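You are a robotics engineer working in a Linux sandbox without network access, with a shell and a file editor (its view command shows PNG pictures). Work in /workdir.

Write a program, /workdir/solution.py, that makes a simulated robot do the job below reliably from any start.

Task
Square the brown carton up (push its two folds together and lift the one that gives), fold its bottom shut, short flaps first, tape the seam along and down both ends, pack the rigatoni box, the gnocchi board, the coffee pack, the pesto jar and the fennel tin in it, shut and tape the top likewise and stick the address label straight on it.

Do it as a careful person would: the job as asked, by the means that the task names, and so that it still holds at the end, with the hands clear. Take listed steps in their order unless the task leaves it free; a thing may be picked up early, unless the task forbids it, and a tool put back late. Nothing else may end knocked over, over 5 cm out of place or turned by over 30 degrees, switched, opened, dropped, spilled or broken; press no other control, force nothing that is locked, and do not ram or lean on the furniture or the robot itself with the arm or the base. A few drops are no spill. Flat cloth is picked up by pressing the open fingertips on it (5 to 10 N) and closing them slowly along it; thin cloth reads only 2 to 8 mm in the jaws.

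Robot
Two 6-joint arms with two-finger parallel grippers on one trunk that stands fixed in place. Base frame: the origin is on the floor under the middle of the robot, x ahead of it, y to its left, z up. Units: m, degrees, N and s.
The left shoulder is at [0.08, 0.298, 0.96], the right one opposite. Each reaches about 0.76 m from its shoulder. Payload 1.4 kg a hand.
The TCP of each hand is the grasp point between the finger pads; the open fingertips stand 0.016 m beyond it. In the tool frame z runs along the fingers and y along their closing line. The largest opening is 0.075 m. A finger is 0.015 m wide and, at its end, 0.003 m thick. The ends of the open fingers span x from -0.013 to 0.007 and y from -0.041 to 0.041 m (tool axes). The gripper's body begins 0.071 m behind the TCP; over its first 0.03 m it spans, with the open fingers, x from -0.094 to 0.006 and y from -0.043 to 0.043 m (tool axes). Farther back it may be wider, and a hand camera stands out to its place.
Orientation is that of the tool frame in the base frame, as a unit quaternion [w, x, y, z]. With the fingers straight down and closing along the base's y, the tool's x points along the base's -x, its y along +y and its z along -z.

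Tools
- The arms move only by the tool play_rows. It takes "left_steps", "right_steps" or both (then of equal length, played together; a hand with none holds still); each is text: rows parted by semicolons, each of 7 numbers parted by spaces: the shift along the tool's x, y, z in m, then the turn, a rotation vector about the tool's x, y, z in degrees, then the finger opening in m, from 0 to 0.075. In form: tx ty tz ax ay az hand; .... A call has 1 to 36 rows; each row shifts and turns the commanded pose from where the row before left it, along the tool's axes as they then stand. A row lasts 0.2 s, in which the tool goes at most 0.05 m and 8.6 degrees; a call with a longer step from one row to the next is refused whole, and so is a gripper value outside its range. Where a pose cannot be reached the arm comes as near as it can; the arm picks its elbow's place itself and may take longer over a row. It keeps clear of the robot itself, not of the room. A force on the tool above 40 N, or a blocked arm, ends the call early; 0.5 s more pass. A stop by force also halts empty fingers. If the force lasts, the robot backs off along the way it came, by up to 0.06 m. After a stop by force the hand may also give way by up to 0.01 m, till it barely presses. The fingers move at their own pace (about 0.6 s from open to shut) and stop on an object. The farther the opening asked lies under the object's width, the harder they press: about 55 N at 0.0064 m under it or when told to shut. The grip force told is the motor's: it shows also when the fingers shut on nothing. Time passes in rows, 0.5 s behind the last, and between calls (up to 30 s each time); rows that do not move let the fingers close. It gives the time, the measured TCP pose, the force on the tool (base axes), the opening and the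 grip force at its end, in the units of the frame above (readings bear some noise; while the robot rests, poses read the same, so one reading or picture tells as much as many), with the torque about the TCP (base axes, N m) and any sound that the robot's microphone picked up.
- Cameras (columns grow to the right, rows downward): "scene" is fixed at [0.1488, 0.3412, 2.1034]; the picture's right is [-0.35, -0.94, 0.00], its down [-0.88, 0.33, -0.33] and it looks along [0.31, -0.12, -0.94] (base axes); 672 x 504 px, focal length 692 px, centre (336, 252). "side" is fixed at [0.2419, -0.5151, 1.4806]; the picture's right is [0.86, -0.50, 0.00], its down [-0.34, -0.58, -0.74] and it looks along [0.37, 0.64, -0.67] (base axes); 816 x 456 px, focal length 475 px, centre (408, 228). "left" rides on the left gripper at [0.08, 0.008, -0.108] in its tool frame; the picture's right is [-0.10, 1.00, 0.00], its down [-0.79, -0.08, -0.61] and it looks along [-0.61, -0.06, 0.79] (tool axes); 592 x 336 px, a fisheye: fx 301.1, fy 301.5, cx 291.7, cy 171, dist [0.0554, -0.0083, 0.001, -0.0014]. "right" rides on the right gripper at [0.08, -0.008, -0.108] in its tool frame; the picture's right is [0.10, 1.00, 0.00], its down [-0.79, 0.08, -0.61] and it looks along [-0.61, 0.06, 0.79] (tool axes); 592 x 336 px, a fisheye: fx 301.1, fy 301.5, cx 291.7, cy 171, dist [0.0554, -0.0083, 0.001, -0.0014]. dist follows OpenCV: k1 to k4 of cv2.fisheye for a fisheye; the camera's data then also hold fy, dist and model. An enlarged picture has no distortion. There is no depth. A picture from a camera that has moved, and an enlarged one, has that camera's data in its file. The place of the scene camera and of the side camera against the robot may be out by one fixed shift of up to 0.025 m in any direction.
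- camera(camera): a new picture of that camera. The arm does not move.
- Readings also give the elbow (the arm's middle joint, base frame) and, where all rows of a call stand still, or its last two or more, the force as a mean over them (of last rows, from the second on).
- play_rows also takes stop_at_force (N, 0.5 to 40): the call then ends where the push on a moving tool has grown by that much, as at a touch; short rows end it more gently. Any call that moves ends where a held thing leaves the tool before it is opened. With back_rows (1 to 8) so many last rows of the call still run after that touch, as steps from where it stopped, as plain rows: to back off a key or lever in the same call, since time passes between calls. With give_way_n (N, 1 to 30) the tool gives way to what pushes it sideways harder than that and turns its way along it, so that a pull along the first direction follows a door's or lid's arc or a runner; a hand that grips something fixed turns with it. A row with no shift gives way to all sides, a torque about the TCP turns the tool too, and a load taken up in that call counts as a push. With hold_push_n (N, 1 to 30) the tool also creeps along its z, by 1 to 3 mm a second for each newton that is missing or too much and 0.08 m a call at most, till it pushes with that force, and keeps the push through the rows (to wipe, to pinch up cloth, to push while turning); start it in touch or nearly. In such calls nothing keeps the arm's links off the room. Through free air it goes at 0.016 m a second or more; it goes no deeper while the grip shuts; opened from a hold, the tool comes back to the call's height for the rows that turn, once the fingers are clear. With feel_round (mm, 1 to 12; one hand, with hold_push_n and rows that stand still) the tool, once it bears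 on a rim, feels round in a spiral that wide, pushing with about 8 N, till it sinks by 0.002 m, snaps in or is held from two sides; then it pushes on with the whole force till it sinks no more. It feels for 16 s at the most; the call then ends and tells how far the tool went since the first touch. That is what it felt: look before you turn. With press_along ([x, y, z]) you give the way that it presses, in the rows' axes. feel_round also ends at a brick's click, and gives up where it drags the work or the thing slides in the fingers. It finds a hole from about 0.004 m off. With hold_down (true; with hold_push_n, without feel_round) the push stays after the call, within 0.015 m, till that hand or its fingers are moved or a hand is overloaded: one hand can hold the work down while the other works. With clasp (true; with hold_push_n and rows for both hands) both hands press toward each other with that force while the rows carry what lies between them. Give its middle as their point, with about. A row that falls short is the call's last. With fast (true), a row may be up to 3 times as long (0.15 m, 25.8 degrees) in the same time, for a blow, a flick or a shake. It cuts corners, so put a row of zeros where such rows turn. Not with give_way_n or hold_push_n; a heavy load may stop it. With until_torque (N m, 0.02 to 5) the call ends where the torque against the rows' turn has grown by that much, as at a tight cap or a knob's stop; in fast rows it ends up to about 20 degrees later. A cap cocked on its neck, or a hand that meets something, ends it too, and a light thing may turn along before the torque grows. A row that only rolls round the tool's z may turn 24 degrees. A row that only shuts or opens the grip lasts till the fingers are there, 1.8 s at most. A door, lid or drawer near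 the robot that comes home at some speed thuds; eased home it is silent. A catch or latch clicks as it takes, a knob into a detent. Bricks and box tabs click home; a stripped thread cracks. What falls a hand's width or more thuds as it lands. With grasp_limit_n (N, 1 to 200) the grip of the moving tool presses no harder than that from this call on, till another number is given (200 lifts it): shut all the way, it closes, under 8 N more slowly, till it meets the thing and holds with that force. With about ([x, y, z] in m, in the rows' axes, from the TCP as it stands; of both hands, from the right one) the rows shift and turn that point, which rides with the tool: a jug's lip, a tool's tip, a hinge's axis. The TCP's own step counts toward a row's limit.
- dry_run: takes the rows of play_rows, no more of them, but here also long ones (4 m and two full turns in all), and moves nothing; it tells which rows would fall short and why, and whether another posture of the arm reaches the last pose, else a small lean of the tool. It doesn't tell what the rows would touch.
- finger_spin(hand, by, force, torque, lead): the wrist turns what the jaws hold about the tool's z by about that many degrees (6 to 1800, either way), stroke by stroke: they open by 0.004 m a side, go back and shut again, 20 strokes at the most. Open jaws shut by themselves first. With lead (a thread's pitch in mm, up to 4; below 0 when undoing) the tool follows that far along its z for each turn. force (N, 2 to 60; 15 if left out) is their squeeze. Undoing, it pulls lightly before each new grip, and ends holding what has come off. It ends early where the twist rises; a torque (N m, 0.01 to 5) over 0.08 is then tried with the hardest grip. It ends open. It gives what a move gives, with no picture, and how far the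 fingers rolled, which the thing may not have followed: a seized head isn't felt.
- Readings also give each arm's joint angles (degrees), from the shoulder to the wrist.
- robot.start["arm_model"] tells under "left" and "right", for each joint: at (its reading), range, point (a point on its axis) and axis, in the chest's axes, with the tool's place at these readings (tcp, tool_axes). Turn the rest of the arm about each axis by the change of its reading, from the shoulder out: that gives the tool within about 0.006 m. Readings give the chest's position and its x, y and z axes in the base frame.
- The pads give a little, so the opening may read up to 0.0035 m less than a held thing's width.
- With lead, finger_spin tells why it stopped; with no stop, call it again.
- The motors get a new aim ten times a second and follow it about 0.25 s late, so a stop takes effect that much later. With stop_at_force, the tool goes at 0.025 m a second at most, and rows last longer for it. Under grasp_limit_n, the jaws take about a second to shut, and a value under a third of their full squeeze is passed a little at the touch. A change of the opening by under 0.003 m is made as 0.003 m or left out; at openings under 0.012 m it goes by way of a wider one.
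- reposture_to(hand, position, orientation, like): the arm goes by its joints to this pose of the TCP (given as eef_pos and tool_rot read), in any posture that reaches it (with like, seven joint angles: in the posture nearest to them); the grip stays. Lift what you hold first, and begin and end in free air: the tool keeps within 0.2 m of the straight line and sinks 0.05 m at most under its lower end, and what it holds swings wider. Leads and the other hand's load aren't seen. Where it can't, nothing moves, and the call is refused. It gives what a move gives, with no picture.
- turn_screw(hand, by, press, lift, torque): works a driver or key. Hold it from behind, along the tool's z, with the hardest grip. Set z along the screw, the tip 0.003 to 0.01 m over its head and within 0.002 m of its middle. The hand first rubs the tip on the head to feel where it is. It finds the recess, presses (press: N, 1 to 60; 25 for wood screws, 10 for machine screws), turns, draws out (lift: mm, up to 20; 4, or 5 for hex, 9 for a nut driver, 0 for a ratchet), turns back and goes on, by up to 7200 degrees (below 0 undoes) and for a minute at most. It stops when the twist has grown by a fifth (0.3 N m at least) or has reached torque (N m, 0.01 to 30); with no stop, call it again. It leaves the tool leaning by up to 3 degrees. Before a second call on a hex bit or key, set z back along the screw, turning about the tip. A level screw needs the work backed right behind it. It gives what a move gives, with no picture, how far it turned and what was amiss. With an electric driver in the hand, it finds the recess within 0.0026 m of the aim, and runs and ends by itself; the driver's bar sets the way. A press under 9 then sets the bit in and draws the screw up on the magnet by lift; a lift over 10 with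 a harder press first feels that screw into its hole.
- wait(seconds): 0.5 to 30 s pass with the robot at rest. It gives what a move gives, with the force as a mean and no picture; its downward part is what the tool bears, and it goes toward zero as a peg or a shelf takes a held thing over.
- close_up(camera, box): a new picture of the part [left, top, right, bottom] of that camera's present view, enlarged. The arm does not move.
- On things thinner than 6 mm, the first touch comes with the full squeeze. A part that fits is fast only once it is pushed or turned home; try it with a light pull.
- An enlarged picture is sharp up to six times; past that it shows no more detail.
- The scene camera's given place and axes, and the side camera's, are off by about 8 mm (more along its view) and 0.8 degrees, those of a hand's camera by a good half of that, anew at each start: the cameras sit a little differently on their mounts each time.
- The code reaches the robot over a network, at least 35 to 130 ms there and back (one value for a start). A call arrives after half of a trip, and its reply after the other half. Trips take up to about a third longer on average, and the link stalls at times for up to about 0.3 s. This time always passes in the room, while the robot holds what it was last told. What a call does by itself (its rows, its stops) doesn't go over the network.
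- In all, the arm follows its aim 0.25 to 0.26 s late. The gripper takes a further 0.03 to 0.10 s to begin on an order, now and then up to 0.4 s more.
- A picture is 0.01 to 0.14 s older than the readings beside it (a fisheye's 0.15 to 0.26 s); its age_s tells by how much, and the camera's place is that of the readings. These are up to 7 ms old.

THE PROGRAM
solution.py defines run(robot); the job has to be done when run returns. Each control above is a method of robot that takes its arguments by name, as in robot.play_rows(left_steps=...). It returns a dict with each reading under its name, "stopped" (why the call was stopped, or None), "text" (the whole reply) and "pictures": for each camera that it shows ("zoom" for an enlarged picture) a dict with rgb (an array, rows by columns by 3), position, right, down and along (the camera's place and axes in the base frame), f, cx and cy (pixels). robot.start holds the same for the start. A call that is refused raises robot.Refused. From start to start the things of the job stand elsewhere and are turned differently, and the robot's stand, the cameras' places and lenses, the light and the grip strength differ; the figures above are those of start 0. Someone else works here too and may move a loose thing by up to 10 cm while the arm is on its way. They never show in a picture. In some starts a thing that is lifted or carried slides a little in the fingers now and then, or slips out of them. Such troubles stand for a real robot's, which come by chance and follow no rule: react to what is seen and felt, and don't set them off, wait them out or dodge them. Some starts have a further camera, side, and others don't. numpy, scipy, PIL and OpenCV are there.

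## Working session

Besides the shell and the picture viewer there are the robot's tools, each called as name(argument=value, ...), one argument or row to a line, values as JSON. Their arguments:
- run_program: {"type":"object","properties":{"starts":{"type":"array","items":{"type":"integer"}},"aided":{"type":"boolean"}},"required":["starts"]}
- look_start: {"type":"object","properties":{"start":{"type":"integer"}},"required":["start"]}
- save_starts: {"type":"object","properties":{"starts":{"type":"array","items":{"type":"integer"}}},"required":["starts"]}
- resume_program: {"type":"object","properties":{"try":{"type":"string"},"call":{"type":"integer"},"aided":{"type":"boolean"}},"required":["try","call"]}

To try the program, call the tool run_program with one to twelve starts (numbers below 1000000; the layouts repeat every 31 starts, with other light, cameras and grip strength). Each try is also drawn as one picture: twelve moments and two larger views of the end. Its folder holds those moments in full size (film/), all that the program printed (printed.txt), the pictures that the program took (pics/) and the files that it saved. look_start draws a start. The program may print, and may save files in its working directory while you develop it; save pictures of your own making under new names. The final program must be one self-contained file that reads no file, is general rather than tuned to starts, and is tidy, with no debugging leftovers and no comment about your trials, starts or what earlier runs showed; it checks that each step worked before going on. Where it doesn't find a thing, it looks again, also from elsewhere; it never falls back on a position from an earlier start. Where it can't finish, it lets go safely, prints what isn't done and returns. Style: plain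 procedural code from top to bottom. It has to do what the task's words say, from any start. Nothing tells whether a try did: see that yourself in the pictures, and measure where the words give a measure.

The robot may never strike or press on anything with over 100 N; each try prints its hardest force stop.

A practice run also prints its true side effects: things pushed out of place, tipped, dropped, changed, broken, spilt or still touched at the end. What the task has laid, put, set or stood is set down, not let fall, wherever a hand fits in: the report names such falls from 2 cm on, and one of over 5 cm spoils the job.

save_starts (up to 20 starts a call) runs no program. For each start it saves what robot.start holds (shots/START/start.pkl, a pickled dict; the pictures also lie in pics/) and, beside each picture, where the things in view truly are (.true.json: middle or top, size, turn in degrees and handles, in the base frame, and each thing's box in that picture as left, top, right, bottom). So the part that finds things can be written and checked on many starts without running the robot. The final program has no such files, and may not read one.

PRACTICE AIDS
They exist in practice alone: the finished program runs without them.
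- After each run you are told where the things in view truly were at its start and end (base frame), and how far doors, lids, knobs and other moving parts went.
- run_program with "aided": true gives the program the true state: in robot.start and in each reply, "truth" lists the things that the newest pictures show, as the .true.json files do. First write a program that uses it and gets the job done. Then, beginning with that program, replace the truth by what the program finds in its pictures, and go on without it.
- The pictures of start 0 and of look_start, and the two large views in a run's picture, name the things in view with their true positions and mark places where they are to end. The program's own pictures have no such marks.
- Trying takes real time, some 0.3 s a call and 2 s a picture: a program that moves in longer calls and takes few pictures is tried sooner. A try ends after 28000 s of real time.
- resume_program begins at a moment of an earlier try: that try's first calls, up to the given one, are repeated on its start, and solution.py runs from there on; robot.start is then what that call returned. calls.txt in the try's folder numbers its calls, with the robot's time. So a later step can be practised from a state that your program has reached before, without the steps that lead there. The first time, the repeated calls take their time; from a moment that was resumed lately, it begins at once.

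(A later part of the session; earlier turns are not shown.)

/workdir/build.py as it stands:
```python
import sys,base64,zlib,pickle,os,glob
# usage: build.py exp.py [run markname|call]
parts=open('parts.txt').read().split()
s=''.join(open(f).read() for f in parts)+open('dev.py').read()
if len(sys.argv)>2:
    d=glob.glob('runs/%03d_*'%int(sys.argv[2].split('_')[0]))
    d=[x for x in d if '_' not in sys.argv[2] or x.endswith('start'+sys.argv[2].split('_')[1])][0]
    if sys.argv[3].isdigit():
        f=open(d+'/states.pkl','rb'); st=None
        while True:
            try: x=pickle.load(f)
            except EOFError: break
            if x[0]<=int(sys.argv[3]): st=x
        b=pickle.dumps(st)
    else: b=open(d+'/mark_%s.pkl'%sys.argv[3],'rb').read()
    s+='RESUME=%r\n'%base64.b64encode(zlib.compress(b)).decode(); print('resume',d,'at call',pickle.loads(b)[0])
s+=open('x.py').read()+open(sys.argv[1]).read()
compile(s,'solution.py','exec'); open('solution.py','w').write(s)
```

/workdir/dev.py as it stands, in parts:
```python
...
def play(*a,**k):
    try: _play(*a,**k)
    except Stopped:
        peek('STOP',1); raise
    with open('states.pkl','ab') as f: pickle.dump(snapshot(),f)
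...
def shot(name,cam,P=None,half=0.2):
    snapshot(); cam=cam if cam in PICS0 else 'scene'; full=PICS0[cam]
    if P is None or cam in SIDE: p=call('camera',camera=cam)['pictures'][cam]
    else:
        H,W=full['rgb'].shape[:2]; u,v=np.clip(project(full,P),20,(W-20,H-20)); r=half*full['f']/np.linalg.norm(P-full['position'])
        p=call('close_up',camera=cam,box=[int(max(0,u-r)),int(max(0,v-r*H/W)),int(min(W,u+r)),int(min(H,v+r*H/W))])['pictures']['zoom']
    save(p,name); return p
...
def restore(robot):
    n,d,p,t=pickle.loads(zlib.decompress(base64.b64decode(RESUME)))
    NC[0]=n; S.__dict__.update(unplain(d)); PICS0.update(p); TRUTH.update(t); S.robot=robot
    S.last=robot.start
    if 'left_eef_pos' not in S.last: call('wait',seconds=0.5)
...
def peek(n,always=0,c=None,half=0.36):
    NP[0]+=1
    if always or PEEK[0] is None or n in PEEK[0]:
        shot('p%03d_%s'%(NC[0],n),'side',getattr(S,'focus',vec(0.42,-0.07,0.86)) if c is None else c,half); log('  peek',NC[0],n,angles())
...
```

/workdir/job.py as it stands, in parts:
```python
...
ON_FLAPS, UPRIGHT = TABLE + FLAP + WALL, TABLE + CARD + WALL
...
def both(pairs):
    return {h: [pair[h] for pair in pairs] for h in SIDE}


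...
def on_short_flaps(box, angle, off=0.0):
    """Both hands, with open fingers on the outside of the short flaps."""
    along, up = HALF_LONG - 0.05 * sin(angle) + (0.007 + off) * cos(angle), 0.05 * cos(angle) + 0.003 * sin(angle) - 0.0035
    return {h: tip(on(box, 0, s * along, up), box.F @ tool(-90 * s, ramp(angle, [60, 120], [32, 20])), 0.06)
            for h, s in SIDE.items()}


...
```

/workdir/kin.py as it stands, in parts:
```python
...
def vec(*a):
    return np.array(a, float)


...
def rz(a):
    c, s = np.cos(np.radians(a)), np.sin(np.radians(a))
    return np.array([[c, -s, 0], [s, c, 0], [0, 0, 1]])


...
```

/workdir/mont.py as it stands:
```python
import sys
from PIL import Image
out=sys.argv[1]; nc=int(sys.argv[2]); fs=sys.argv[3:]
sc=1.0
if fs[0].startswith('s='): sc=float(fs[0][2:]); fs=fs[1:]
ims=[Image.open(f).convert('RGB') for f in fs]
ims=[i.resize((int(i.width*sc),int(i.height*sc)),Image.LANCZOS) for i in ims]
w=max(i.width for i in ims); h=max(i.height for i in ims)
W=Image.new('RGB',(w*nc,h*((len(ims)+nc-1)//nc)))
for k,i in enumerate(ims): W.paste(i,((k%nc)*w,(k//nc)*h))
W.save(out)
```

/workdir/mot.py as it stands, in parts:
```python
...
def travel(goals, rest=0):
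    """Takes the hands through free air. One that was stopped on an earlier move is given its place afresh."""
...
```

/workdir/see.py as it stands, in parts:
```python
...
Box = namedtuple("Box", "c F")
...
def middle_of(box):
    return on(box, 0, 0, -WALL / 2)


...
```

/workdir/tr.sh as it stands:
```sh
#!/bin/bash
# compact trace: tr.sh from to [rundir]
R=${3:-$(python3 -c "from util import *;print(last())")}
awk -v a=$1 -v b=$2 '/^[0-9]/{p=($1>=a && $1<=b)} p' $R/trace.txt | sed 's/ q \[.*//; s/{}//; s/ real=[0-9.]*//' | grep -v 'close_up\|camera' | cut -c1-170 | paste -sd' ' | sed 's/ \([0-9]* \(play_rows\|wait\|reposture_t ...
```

View /workdir/runs/049_start9/film.png

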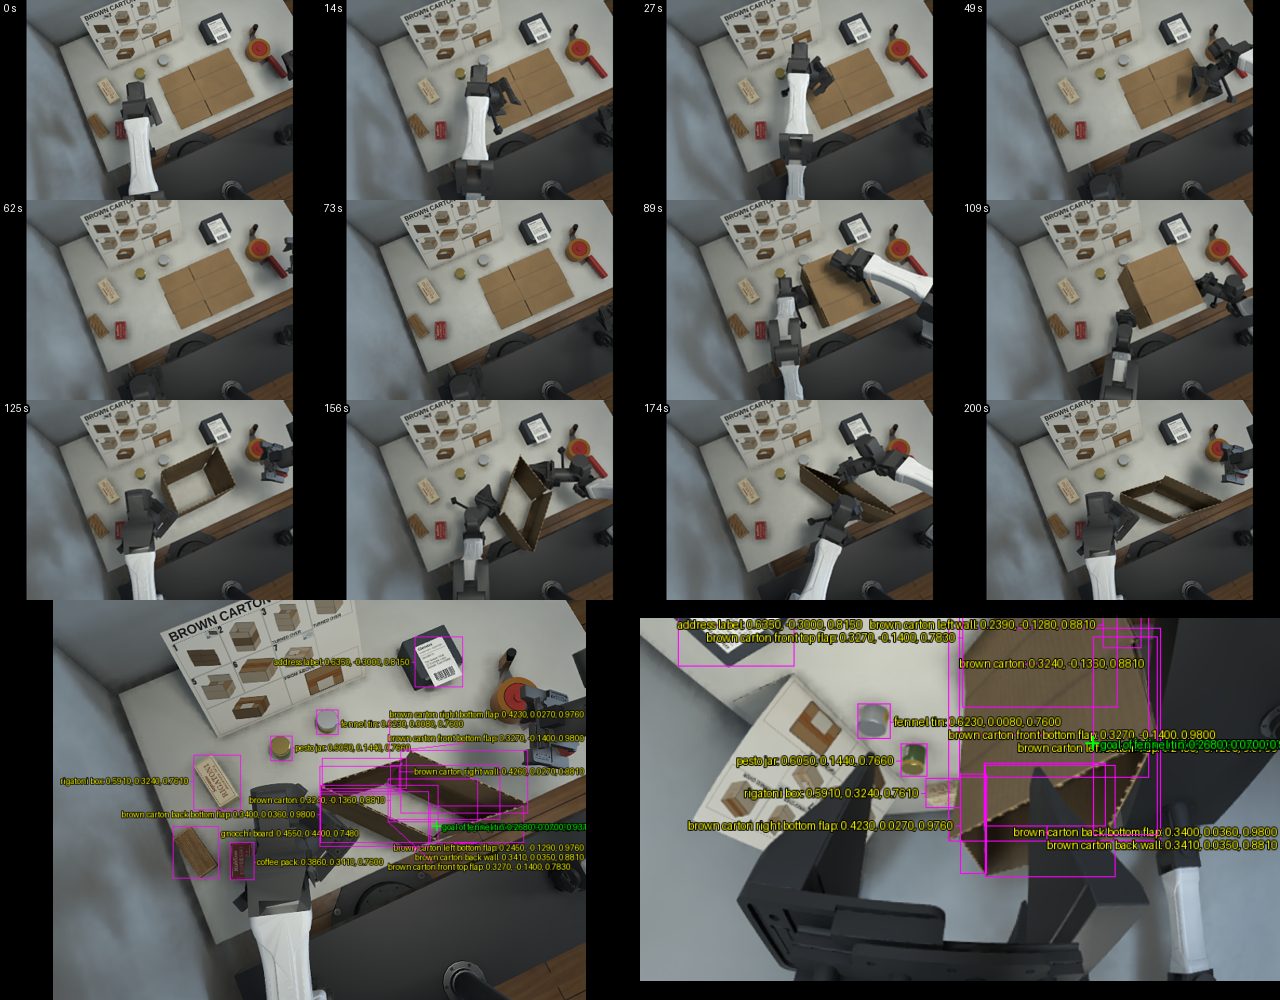

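```bash
cd /workdir; ls | tr '\n' ' '; cat > f2.py <<'E'
def main(robot):
    restore(robot); PEEK[0]=None
    box=Box(vec(0.414,-0.039,ON_FLAPS),rz(2))
    travel(on_short_flaps(box, 0, 0.05))
    play(both([on_short_flaps(box, 0, 0.015)])); peek('a',half=0.25)
    for a in (0,15,30,45,60,75,90):
        play(both([on_short_flaps(box, a)]), step=0.015, rest=1); peek('a%d'%a,half=0.25)
        if a in(15,45): shot('s%d'%a,'scene',middle_of(box),0.25)
E
python3 build.py f2.py 49_9 stand
```

```text
build.py cal.pkl cal.py cal2.pkl cal2.py cal3.py cal4.py col.py dev.py dry.py e1.py e10.py e11.py e12.py e13.py e14.py e15.py e16.py e17.py e18.py e19.py e2.py e20.py e21.py e22.py e23.py e24.py e25.py e3.py e4.py e5.py e6.py e7.py e8.py e8b.py e8c.py e9.py f1.py gen.py job.py job_old.py kin.py lay.py mont.py mot.py parts.txt pics plan.py rs.sh runs see.py sh.sh shots solution.py start0 t.py tab.py tcal.pkl tcal.py tr.sh util.py v x.py resume runs/049_start9 at call 76
```

resume_program(
  try="runs/049_start9",
  call=76,
  aided=true,
)

```text
start 9: the program ran to its end; ended at 139 s after 19 calls; force stops 0; side effects: pp carton left bottom is still touched; pp carton right bottom is still touched; picture: runs/050_start9/film.png
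truly, at the start (base frame, m): brown carton middle [0.41, -0.045, 0.742], turned -90.0 degrees; rigatoni box middle [0.591, 0.324, 0.761], turned 10.0 degrees; brown carton inside top [0.36, -0.045, 0.828], turned -90.0 degrees; gnocchi board middle [0.455, 0.44, 0.748], turned 12.0 degrees; coffee pack middle [0.386, 0.341, 0.76], turned -20.0 degrees; pesto jar middle [0.605, 0.144, 0.766], turned 67.0 degrees; fennel tin middle [0.623, 0.008, 0.76], turned -145.0 degrees; address label middle [0.635, -0.3, 0.815], turned -90.0 degrees; red tape gun middle [0.439, -0.466, 0.769], turned 10.0 degrees; brown carton right bottom flap middle [0.315, -0.25, 0.745], turned to -0.0 degrees (shut 90.0, open 0.0); brown carton back bottom flap middle [0.311, -0.215, 0.752], turned to 0.0 degrees (shut 90.0, open 0.0); brown carton left bottom flap middle [0.315, -0.01, 0.749], turned to 0.0 degrees (shut 90.0, open 0.0); brown carton right wall middle [0.41, -0.25, 0.745], turned to 2.0 degrees (shut 90.0, open 0.0); brown carton left wall middle [0.41, -0.01, 0.749], turned to 2.0 degrees (shut 90.0, open 0.0); brown carton back wall middle [0.41, -0.215, 0.752], turned to 178.0 degrees (shut 90.0, open 0.0); brown carton front bottom flap middle [0.311, -0.045, 0.742], turned to 0.0 degrees (shut 90.0, open 0.0)
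truly, at the end (base frame, m): brown carton middle [0.325, -0.043, 0.881], turned -85.0 degrees; rigatoni box middle [0.591, 0.324, 0.761], turned 10.0 degrees; brown carton inside top [0.412, -0.036, 0.931], turned -85.0 degrees; gnocchi board middle [0.455, 0.44, 0.748], turned 12.0 degrees; coffee pack middle [0.386, 0.341, 0.76], turned -20.0 degrees; pesto jar middle [0.605, 0.144, 0.766], turned 67.0 degrees; fennel tin middle [0.623, 0.008, 0.76], turned -145.0 degrees; address label middle [0.635, -0.3, 0.815], turned -90.0 degrees; brown carton left bottom flap middle [0.404, 0.04, 0.942], turned to 78.5 degrees (shut 90.0, open 0.0); brown carton right bottom flap middle [0.421, -0.118, 0.941], turned to 79.7 degrees (shut 90.0, open 0.0); brown carton left wall middle [0.402, 0.082, 0.881], turned to 87.3 degrees (shut 90.0, open 0.0); brown carton right wall middle [0.423, -0.161, 0.881], turned to 87.3 degrees (shut 90.0, open 0.0); brown carton front bottom flap middle [0.324, -0.043, 0.98], turned to -2.6 degrees (shut 90.0, open 0.0); brown carton back bottom flap middle [0.501, -0.036, 0.98], turned to -3.1 degrees (shut 90.0, open 0.0); brown carton back wall middle [0.499, -0.036, 0.881], turned to 92.7 degrees (shut 90.0, open 0.0); brown carton left top flap middle [0.402, 0.082, 0.787], turned to 0.0 degrees (shut 90.0, open 0.0)
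truly, parts that move: brown carton right bottom flap turns from 90 (shut) to 0 (open) degrees: -0 at the start, -0 to 79.7 on the way, 79.7 at the end; brown carton back bottom flap turns from 90 (shut) to 0 (open) degrees: 0 at the start, -3.1 to 0 on the way, -3.1 at the end; brown carton left bottom flap turns from 90 (shut) to 0 (open) degrees: 0 at the start, 0 to 78.5 on the way, 78.5 at the end; brown carton right wall turns from 90 (shut) to 0 (open) degrees: 2 at the start, 2 to 133.6 on the way, 87.3 at the end; brown carton left wall turns from 90 (shut) to 0 (open) degrees: 2 at the start, 2 to 133.6 on the way, 87.3 at the end; brown carton back wall turns from 90 (shut) to 0 (open) degrees: 178 at the start, 46.4 to 178 on the way, 92.7 at the end; brown carton front bottom flap turns from 90 (shut) to 0 (open) degrees: 0 at the start, -2.6 to 0.4 on the way, -2.6 at the end; brown carton back top flap turns from 90 (shut) to 0 (open) degrees: 0 at the start, 0 to 0 on the way, 0 at the end
```

```bash
cd /workdir; cat runs/050_start9/log.txt | cut -c1-200; ./tr.sh 76 100 runs/050_start9 | cut -c1-260; python3 mont.py v/m.png 4 s=0.5 runs/050_start9/p*_a*.png
```

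```text
  peek 79 a rw=86
  peek 81 a0 lbf=3 rbf=4 rw=86
  peek 83 a15 lbf=9 rbf=8 rw=86
  peek 86 a30 lbf=12 rbf=13 rw=86
  peek 88 a45 lbf=22 rbf=24 rw=86
  peek 91 a60 lbf=42 rbf=46 rw=86
  peek 93 a75 bbf=-2 fbf=-2 lbf=62 rbf=64 rw=86
  peek 95 a90 bbf=-3 fbf=-3 lbf=78 rbf=80 rw=87
END 95 138.8
77 t=127.3 l cmd [0.408 0.139 0.983] err [-1 2 -1] rot [1 0 0] F [-6 1 -3] w 0.0596 r cmd [0.42 -0.217 0.983] err [-1 -3 1] rot [-0 0 -0] F [-6 -0 -3] w 0.0603
78 t=128.4 l cmd [0.409 0.104 0.983] err [-2 1 -1] rot [0 0 -0] F [-7 2 -3] w 0.0596 r cmd [0.419 -0.182 0.983] err [-1 -2 1] rot [0 0 0] F [2 0 1] w 0.0603
80 t=130.1 l cmd [0.41 0.089 0.983] err [-0 1 -1] rot [0 0 -0] F [-5 3 -2] w 0.0596 r cmd [0.418 -0.167 0.983] err [-1 -2 1] rot [-0 0 -0] F [-2 -2 -3] w 0.0603
82 t=131.5 l cmd [0.41 0.076 0.983] err [-0 4 -1] rot [1 0 -0] F [-2 5 -1] w 0.0596 r cmd [0.418 -0.154 0.983] err [-0 -5 1] rot [-1 -0 -0] F [-1 -3 2] w 0.0603
85 t=133.1 l cmd [0.41 0.063 0.978] err [-3 13 -4] rot [3 1 0] F [-4 7 -0] w 0.0596 r cmd [0.418 -0.141 0.978] err [-3 -14 -2] rot [-3 0 -0] F [1 -6 2] w 0.0603
87 t=134.5 l cmd [0.411 0.052 0.971] err [-5 18 -4] rot [4 1 0] F [-2 8 3] w 0.0596 r cmd [0.417 -0.13 0.971] err [-4 -19 -1] rot [-4 0 -0] F [1 -7 4] w 0.0603
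90 t=136.1 l cmd [0.411 0.043 0.961] err [-6 16 -1] rot [4 1 0] F [0 6 7] w 0.0596 r cmd [0.417 -0.121 0.961] err [-4 -15 -0] rot [-4 0 -0] F [0 -6 6] w 0.0603
92 t=137.5 l cmd [0.411 0.036 0.949] err [-6 13 -0] rot [2 1 0] F [-3 8 6] w 0.0596 r cmd [0.417 -0.114 0.949] err [-4 -14 1] rot [-3 0 -0] F [-4 -7 8] w 0.0603
94 t=138.8 l cmd [0.412 0.032 0.936] err [-6 14 4] rot [2 1 0] F [0 7 13] w 0.0596 r cmd [0.416 -0.11 0.936] err [-5 -14 5] rot [-3 -0 -0] F [1 -7 14] w 0.0603
```

View /workdir/v/m.png

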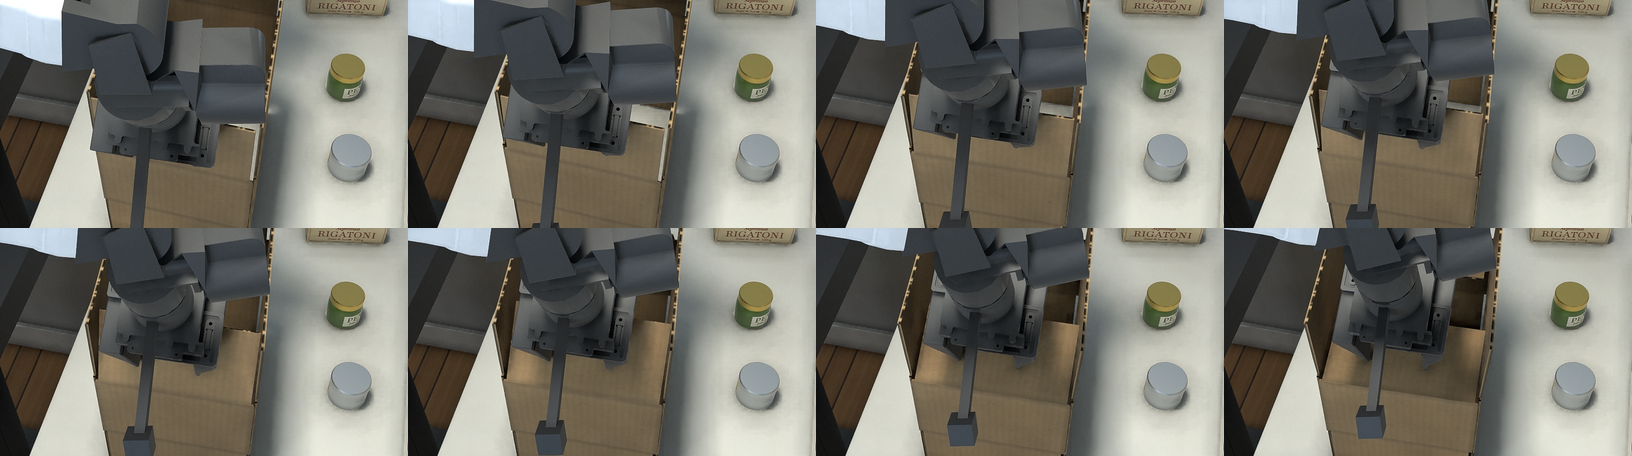

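```bash
cd /workdir; grep -h '^64\|^58' -A4 runs/049_start28/trace.txt | grep '!!' | cut -c1-700; ls runs/049_start28/film runs/049_start18/film | tr '\n' ' '; python3 mont.py v/m.png 3 s=0.75 runs/049_start28/p0*STOP.png runs/049_start28/film/11_*.png runs/049_start18/film/11_*.png; sed -n 1,40p util.py; tail -3 runs/049_start28/calls.txt | cut -c1-200
```

```text
    !! stopped in row 21 (left hand): the force on the tool passed its limit at 55 N (the readings are from after the stop); the commanded pose is now the measured one ['stopped in row 21 (left hand): the force on the tool passed its limit at 55 N (the readings are from after the stop); the commanded pose is now the measured one']
runs/049_start18/film: 00_0s.png 01_8s.png 02_14s.png 03_29s.png 04_37s.png 05_48s.png 06_54s.png 07_67s.png 08_67s.png 09_78s.png 10_85s.png 11_90s.png  runs/049_start28/film: 00_0s.png 01_8s.png 02_15s.png 03_29s.png 04_40s.png 05_54s.png 06_60s.png 07_67s.png 08_76s.png 09_90s.png 10_97s.png 11_102s.png import json,pickle,glob,cv2,sys,os
import numpy as np
from PIL import Image
for _f in open('/workdir/parts.txt').read().split(): exec(open('/workdir/'+_f).read())
np.set_printoptions(precision=4, suppress=True, linewidth=200)
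def load(path):
    b=path[:-4]
    d=pickle.load(open(b+'.pkl','rb')) if os.path.exists(b+'.pkl') else json.load(open(b+'.json'))
    d={k:(np.array(v) if isinstance(v,list) else v) for k,v in d.items()}
    d['rgb']=np.array(Image.open(path).convert('RGB')); return d
def rect(pic,o,ex,ey,nx,ny,res,grid=0.01):
    """image whose columns run along ex from o, rows along -ey (ey up)"""
    u,v=np.meshgrid(np.arange(nx),np.arange(ny))
    P=o+u[...,None]*res*ex+(ny-1-v[...,None])*res*ey
    m=project(pic,P).astype(np.float32)
    im=cv2.remap(pic['rgb'],m[...,0],m[...,1],cv2.INTER_LINEAR)
    if grid:
        g=int(round(grid/res))
        for i in range(0,nx,g):
            for j in range(ny-1,-1,-g): cv2.circle(im,(i,j),2 if (i//g)%5==0 and ((ny-1-j)//g)%5==0 else 1,(0,255,0),-1)
    return im
def wr(path,im): Image.fromarray(np.ascontiguousarray(im)).save(path)
def last(): return sorted(glob.glob('/workdir/runs/*'),key=lambda s:int(os.path.basename(s).split('_')[0]))[-1]
63 96.7 s close_up
64 101.6 s play_rows
65 101.7 s close_up
```

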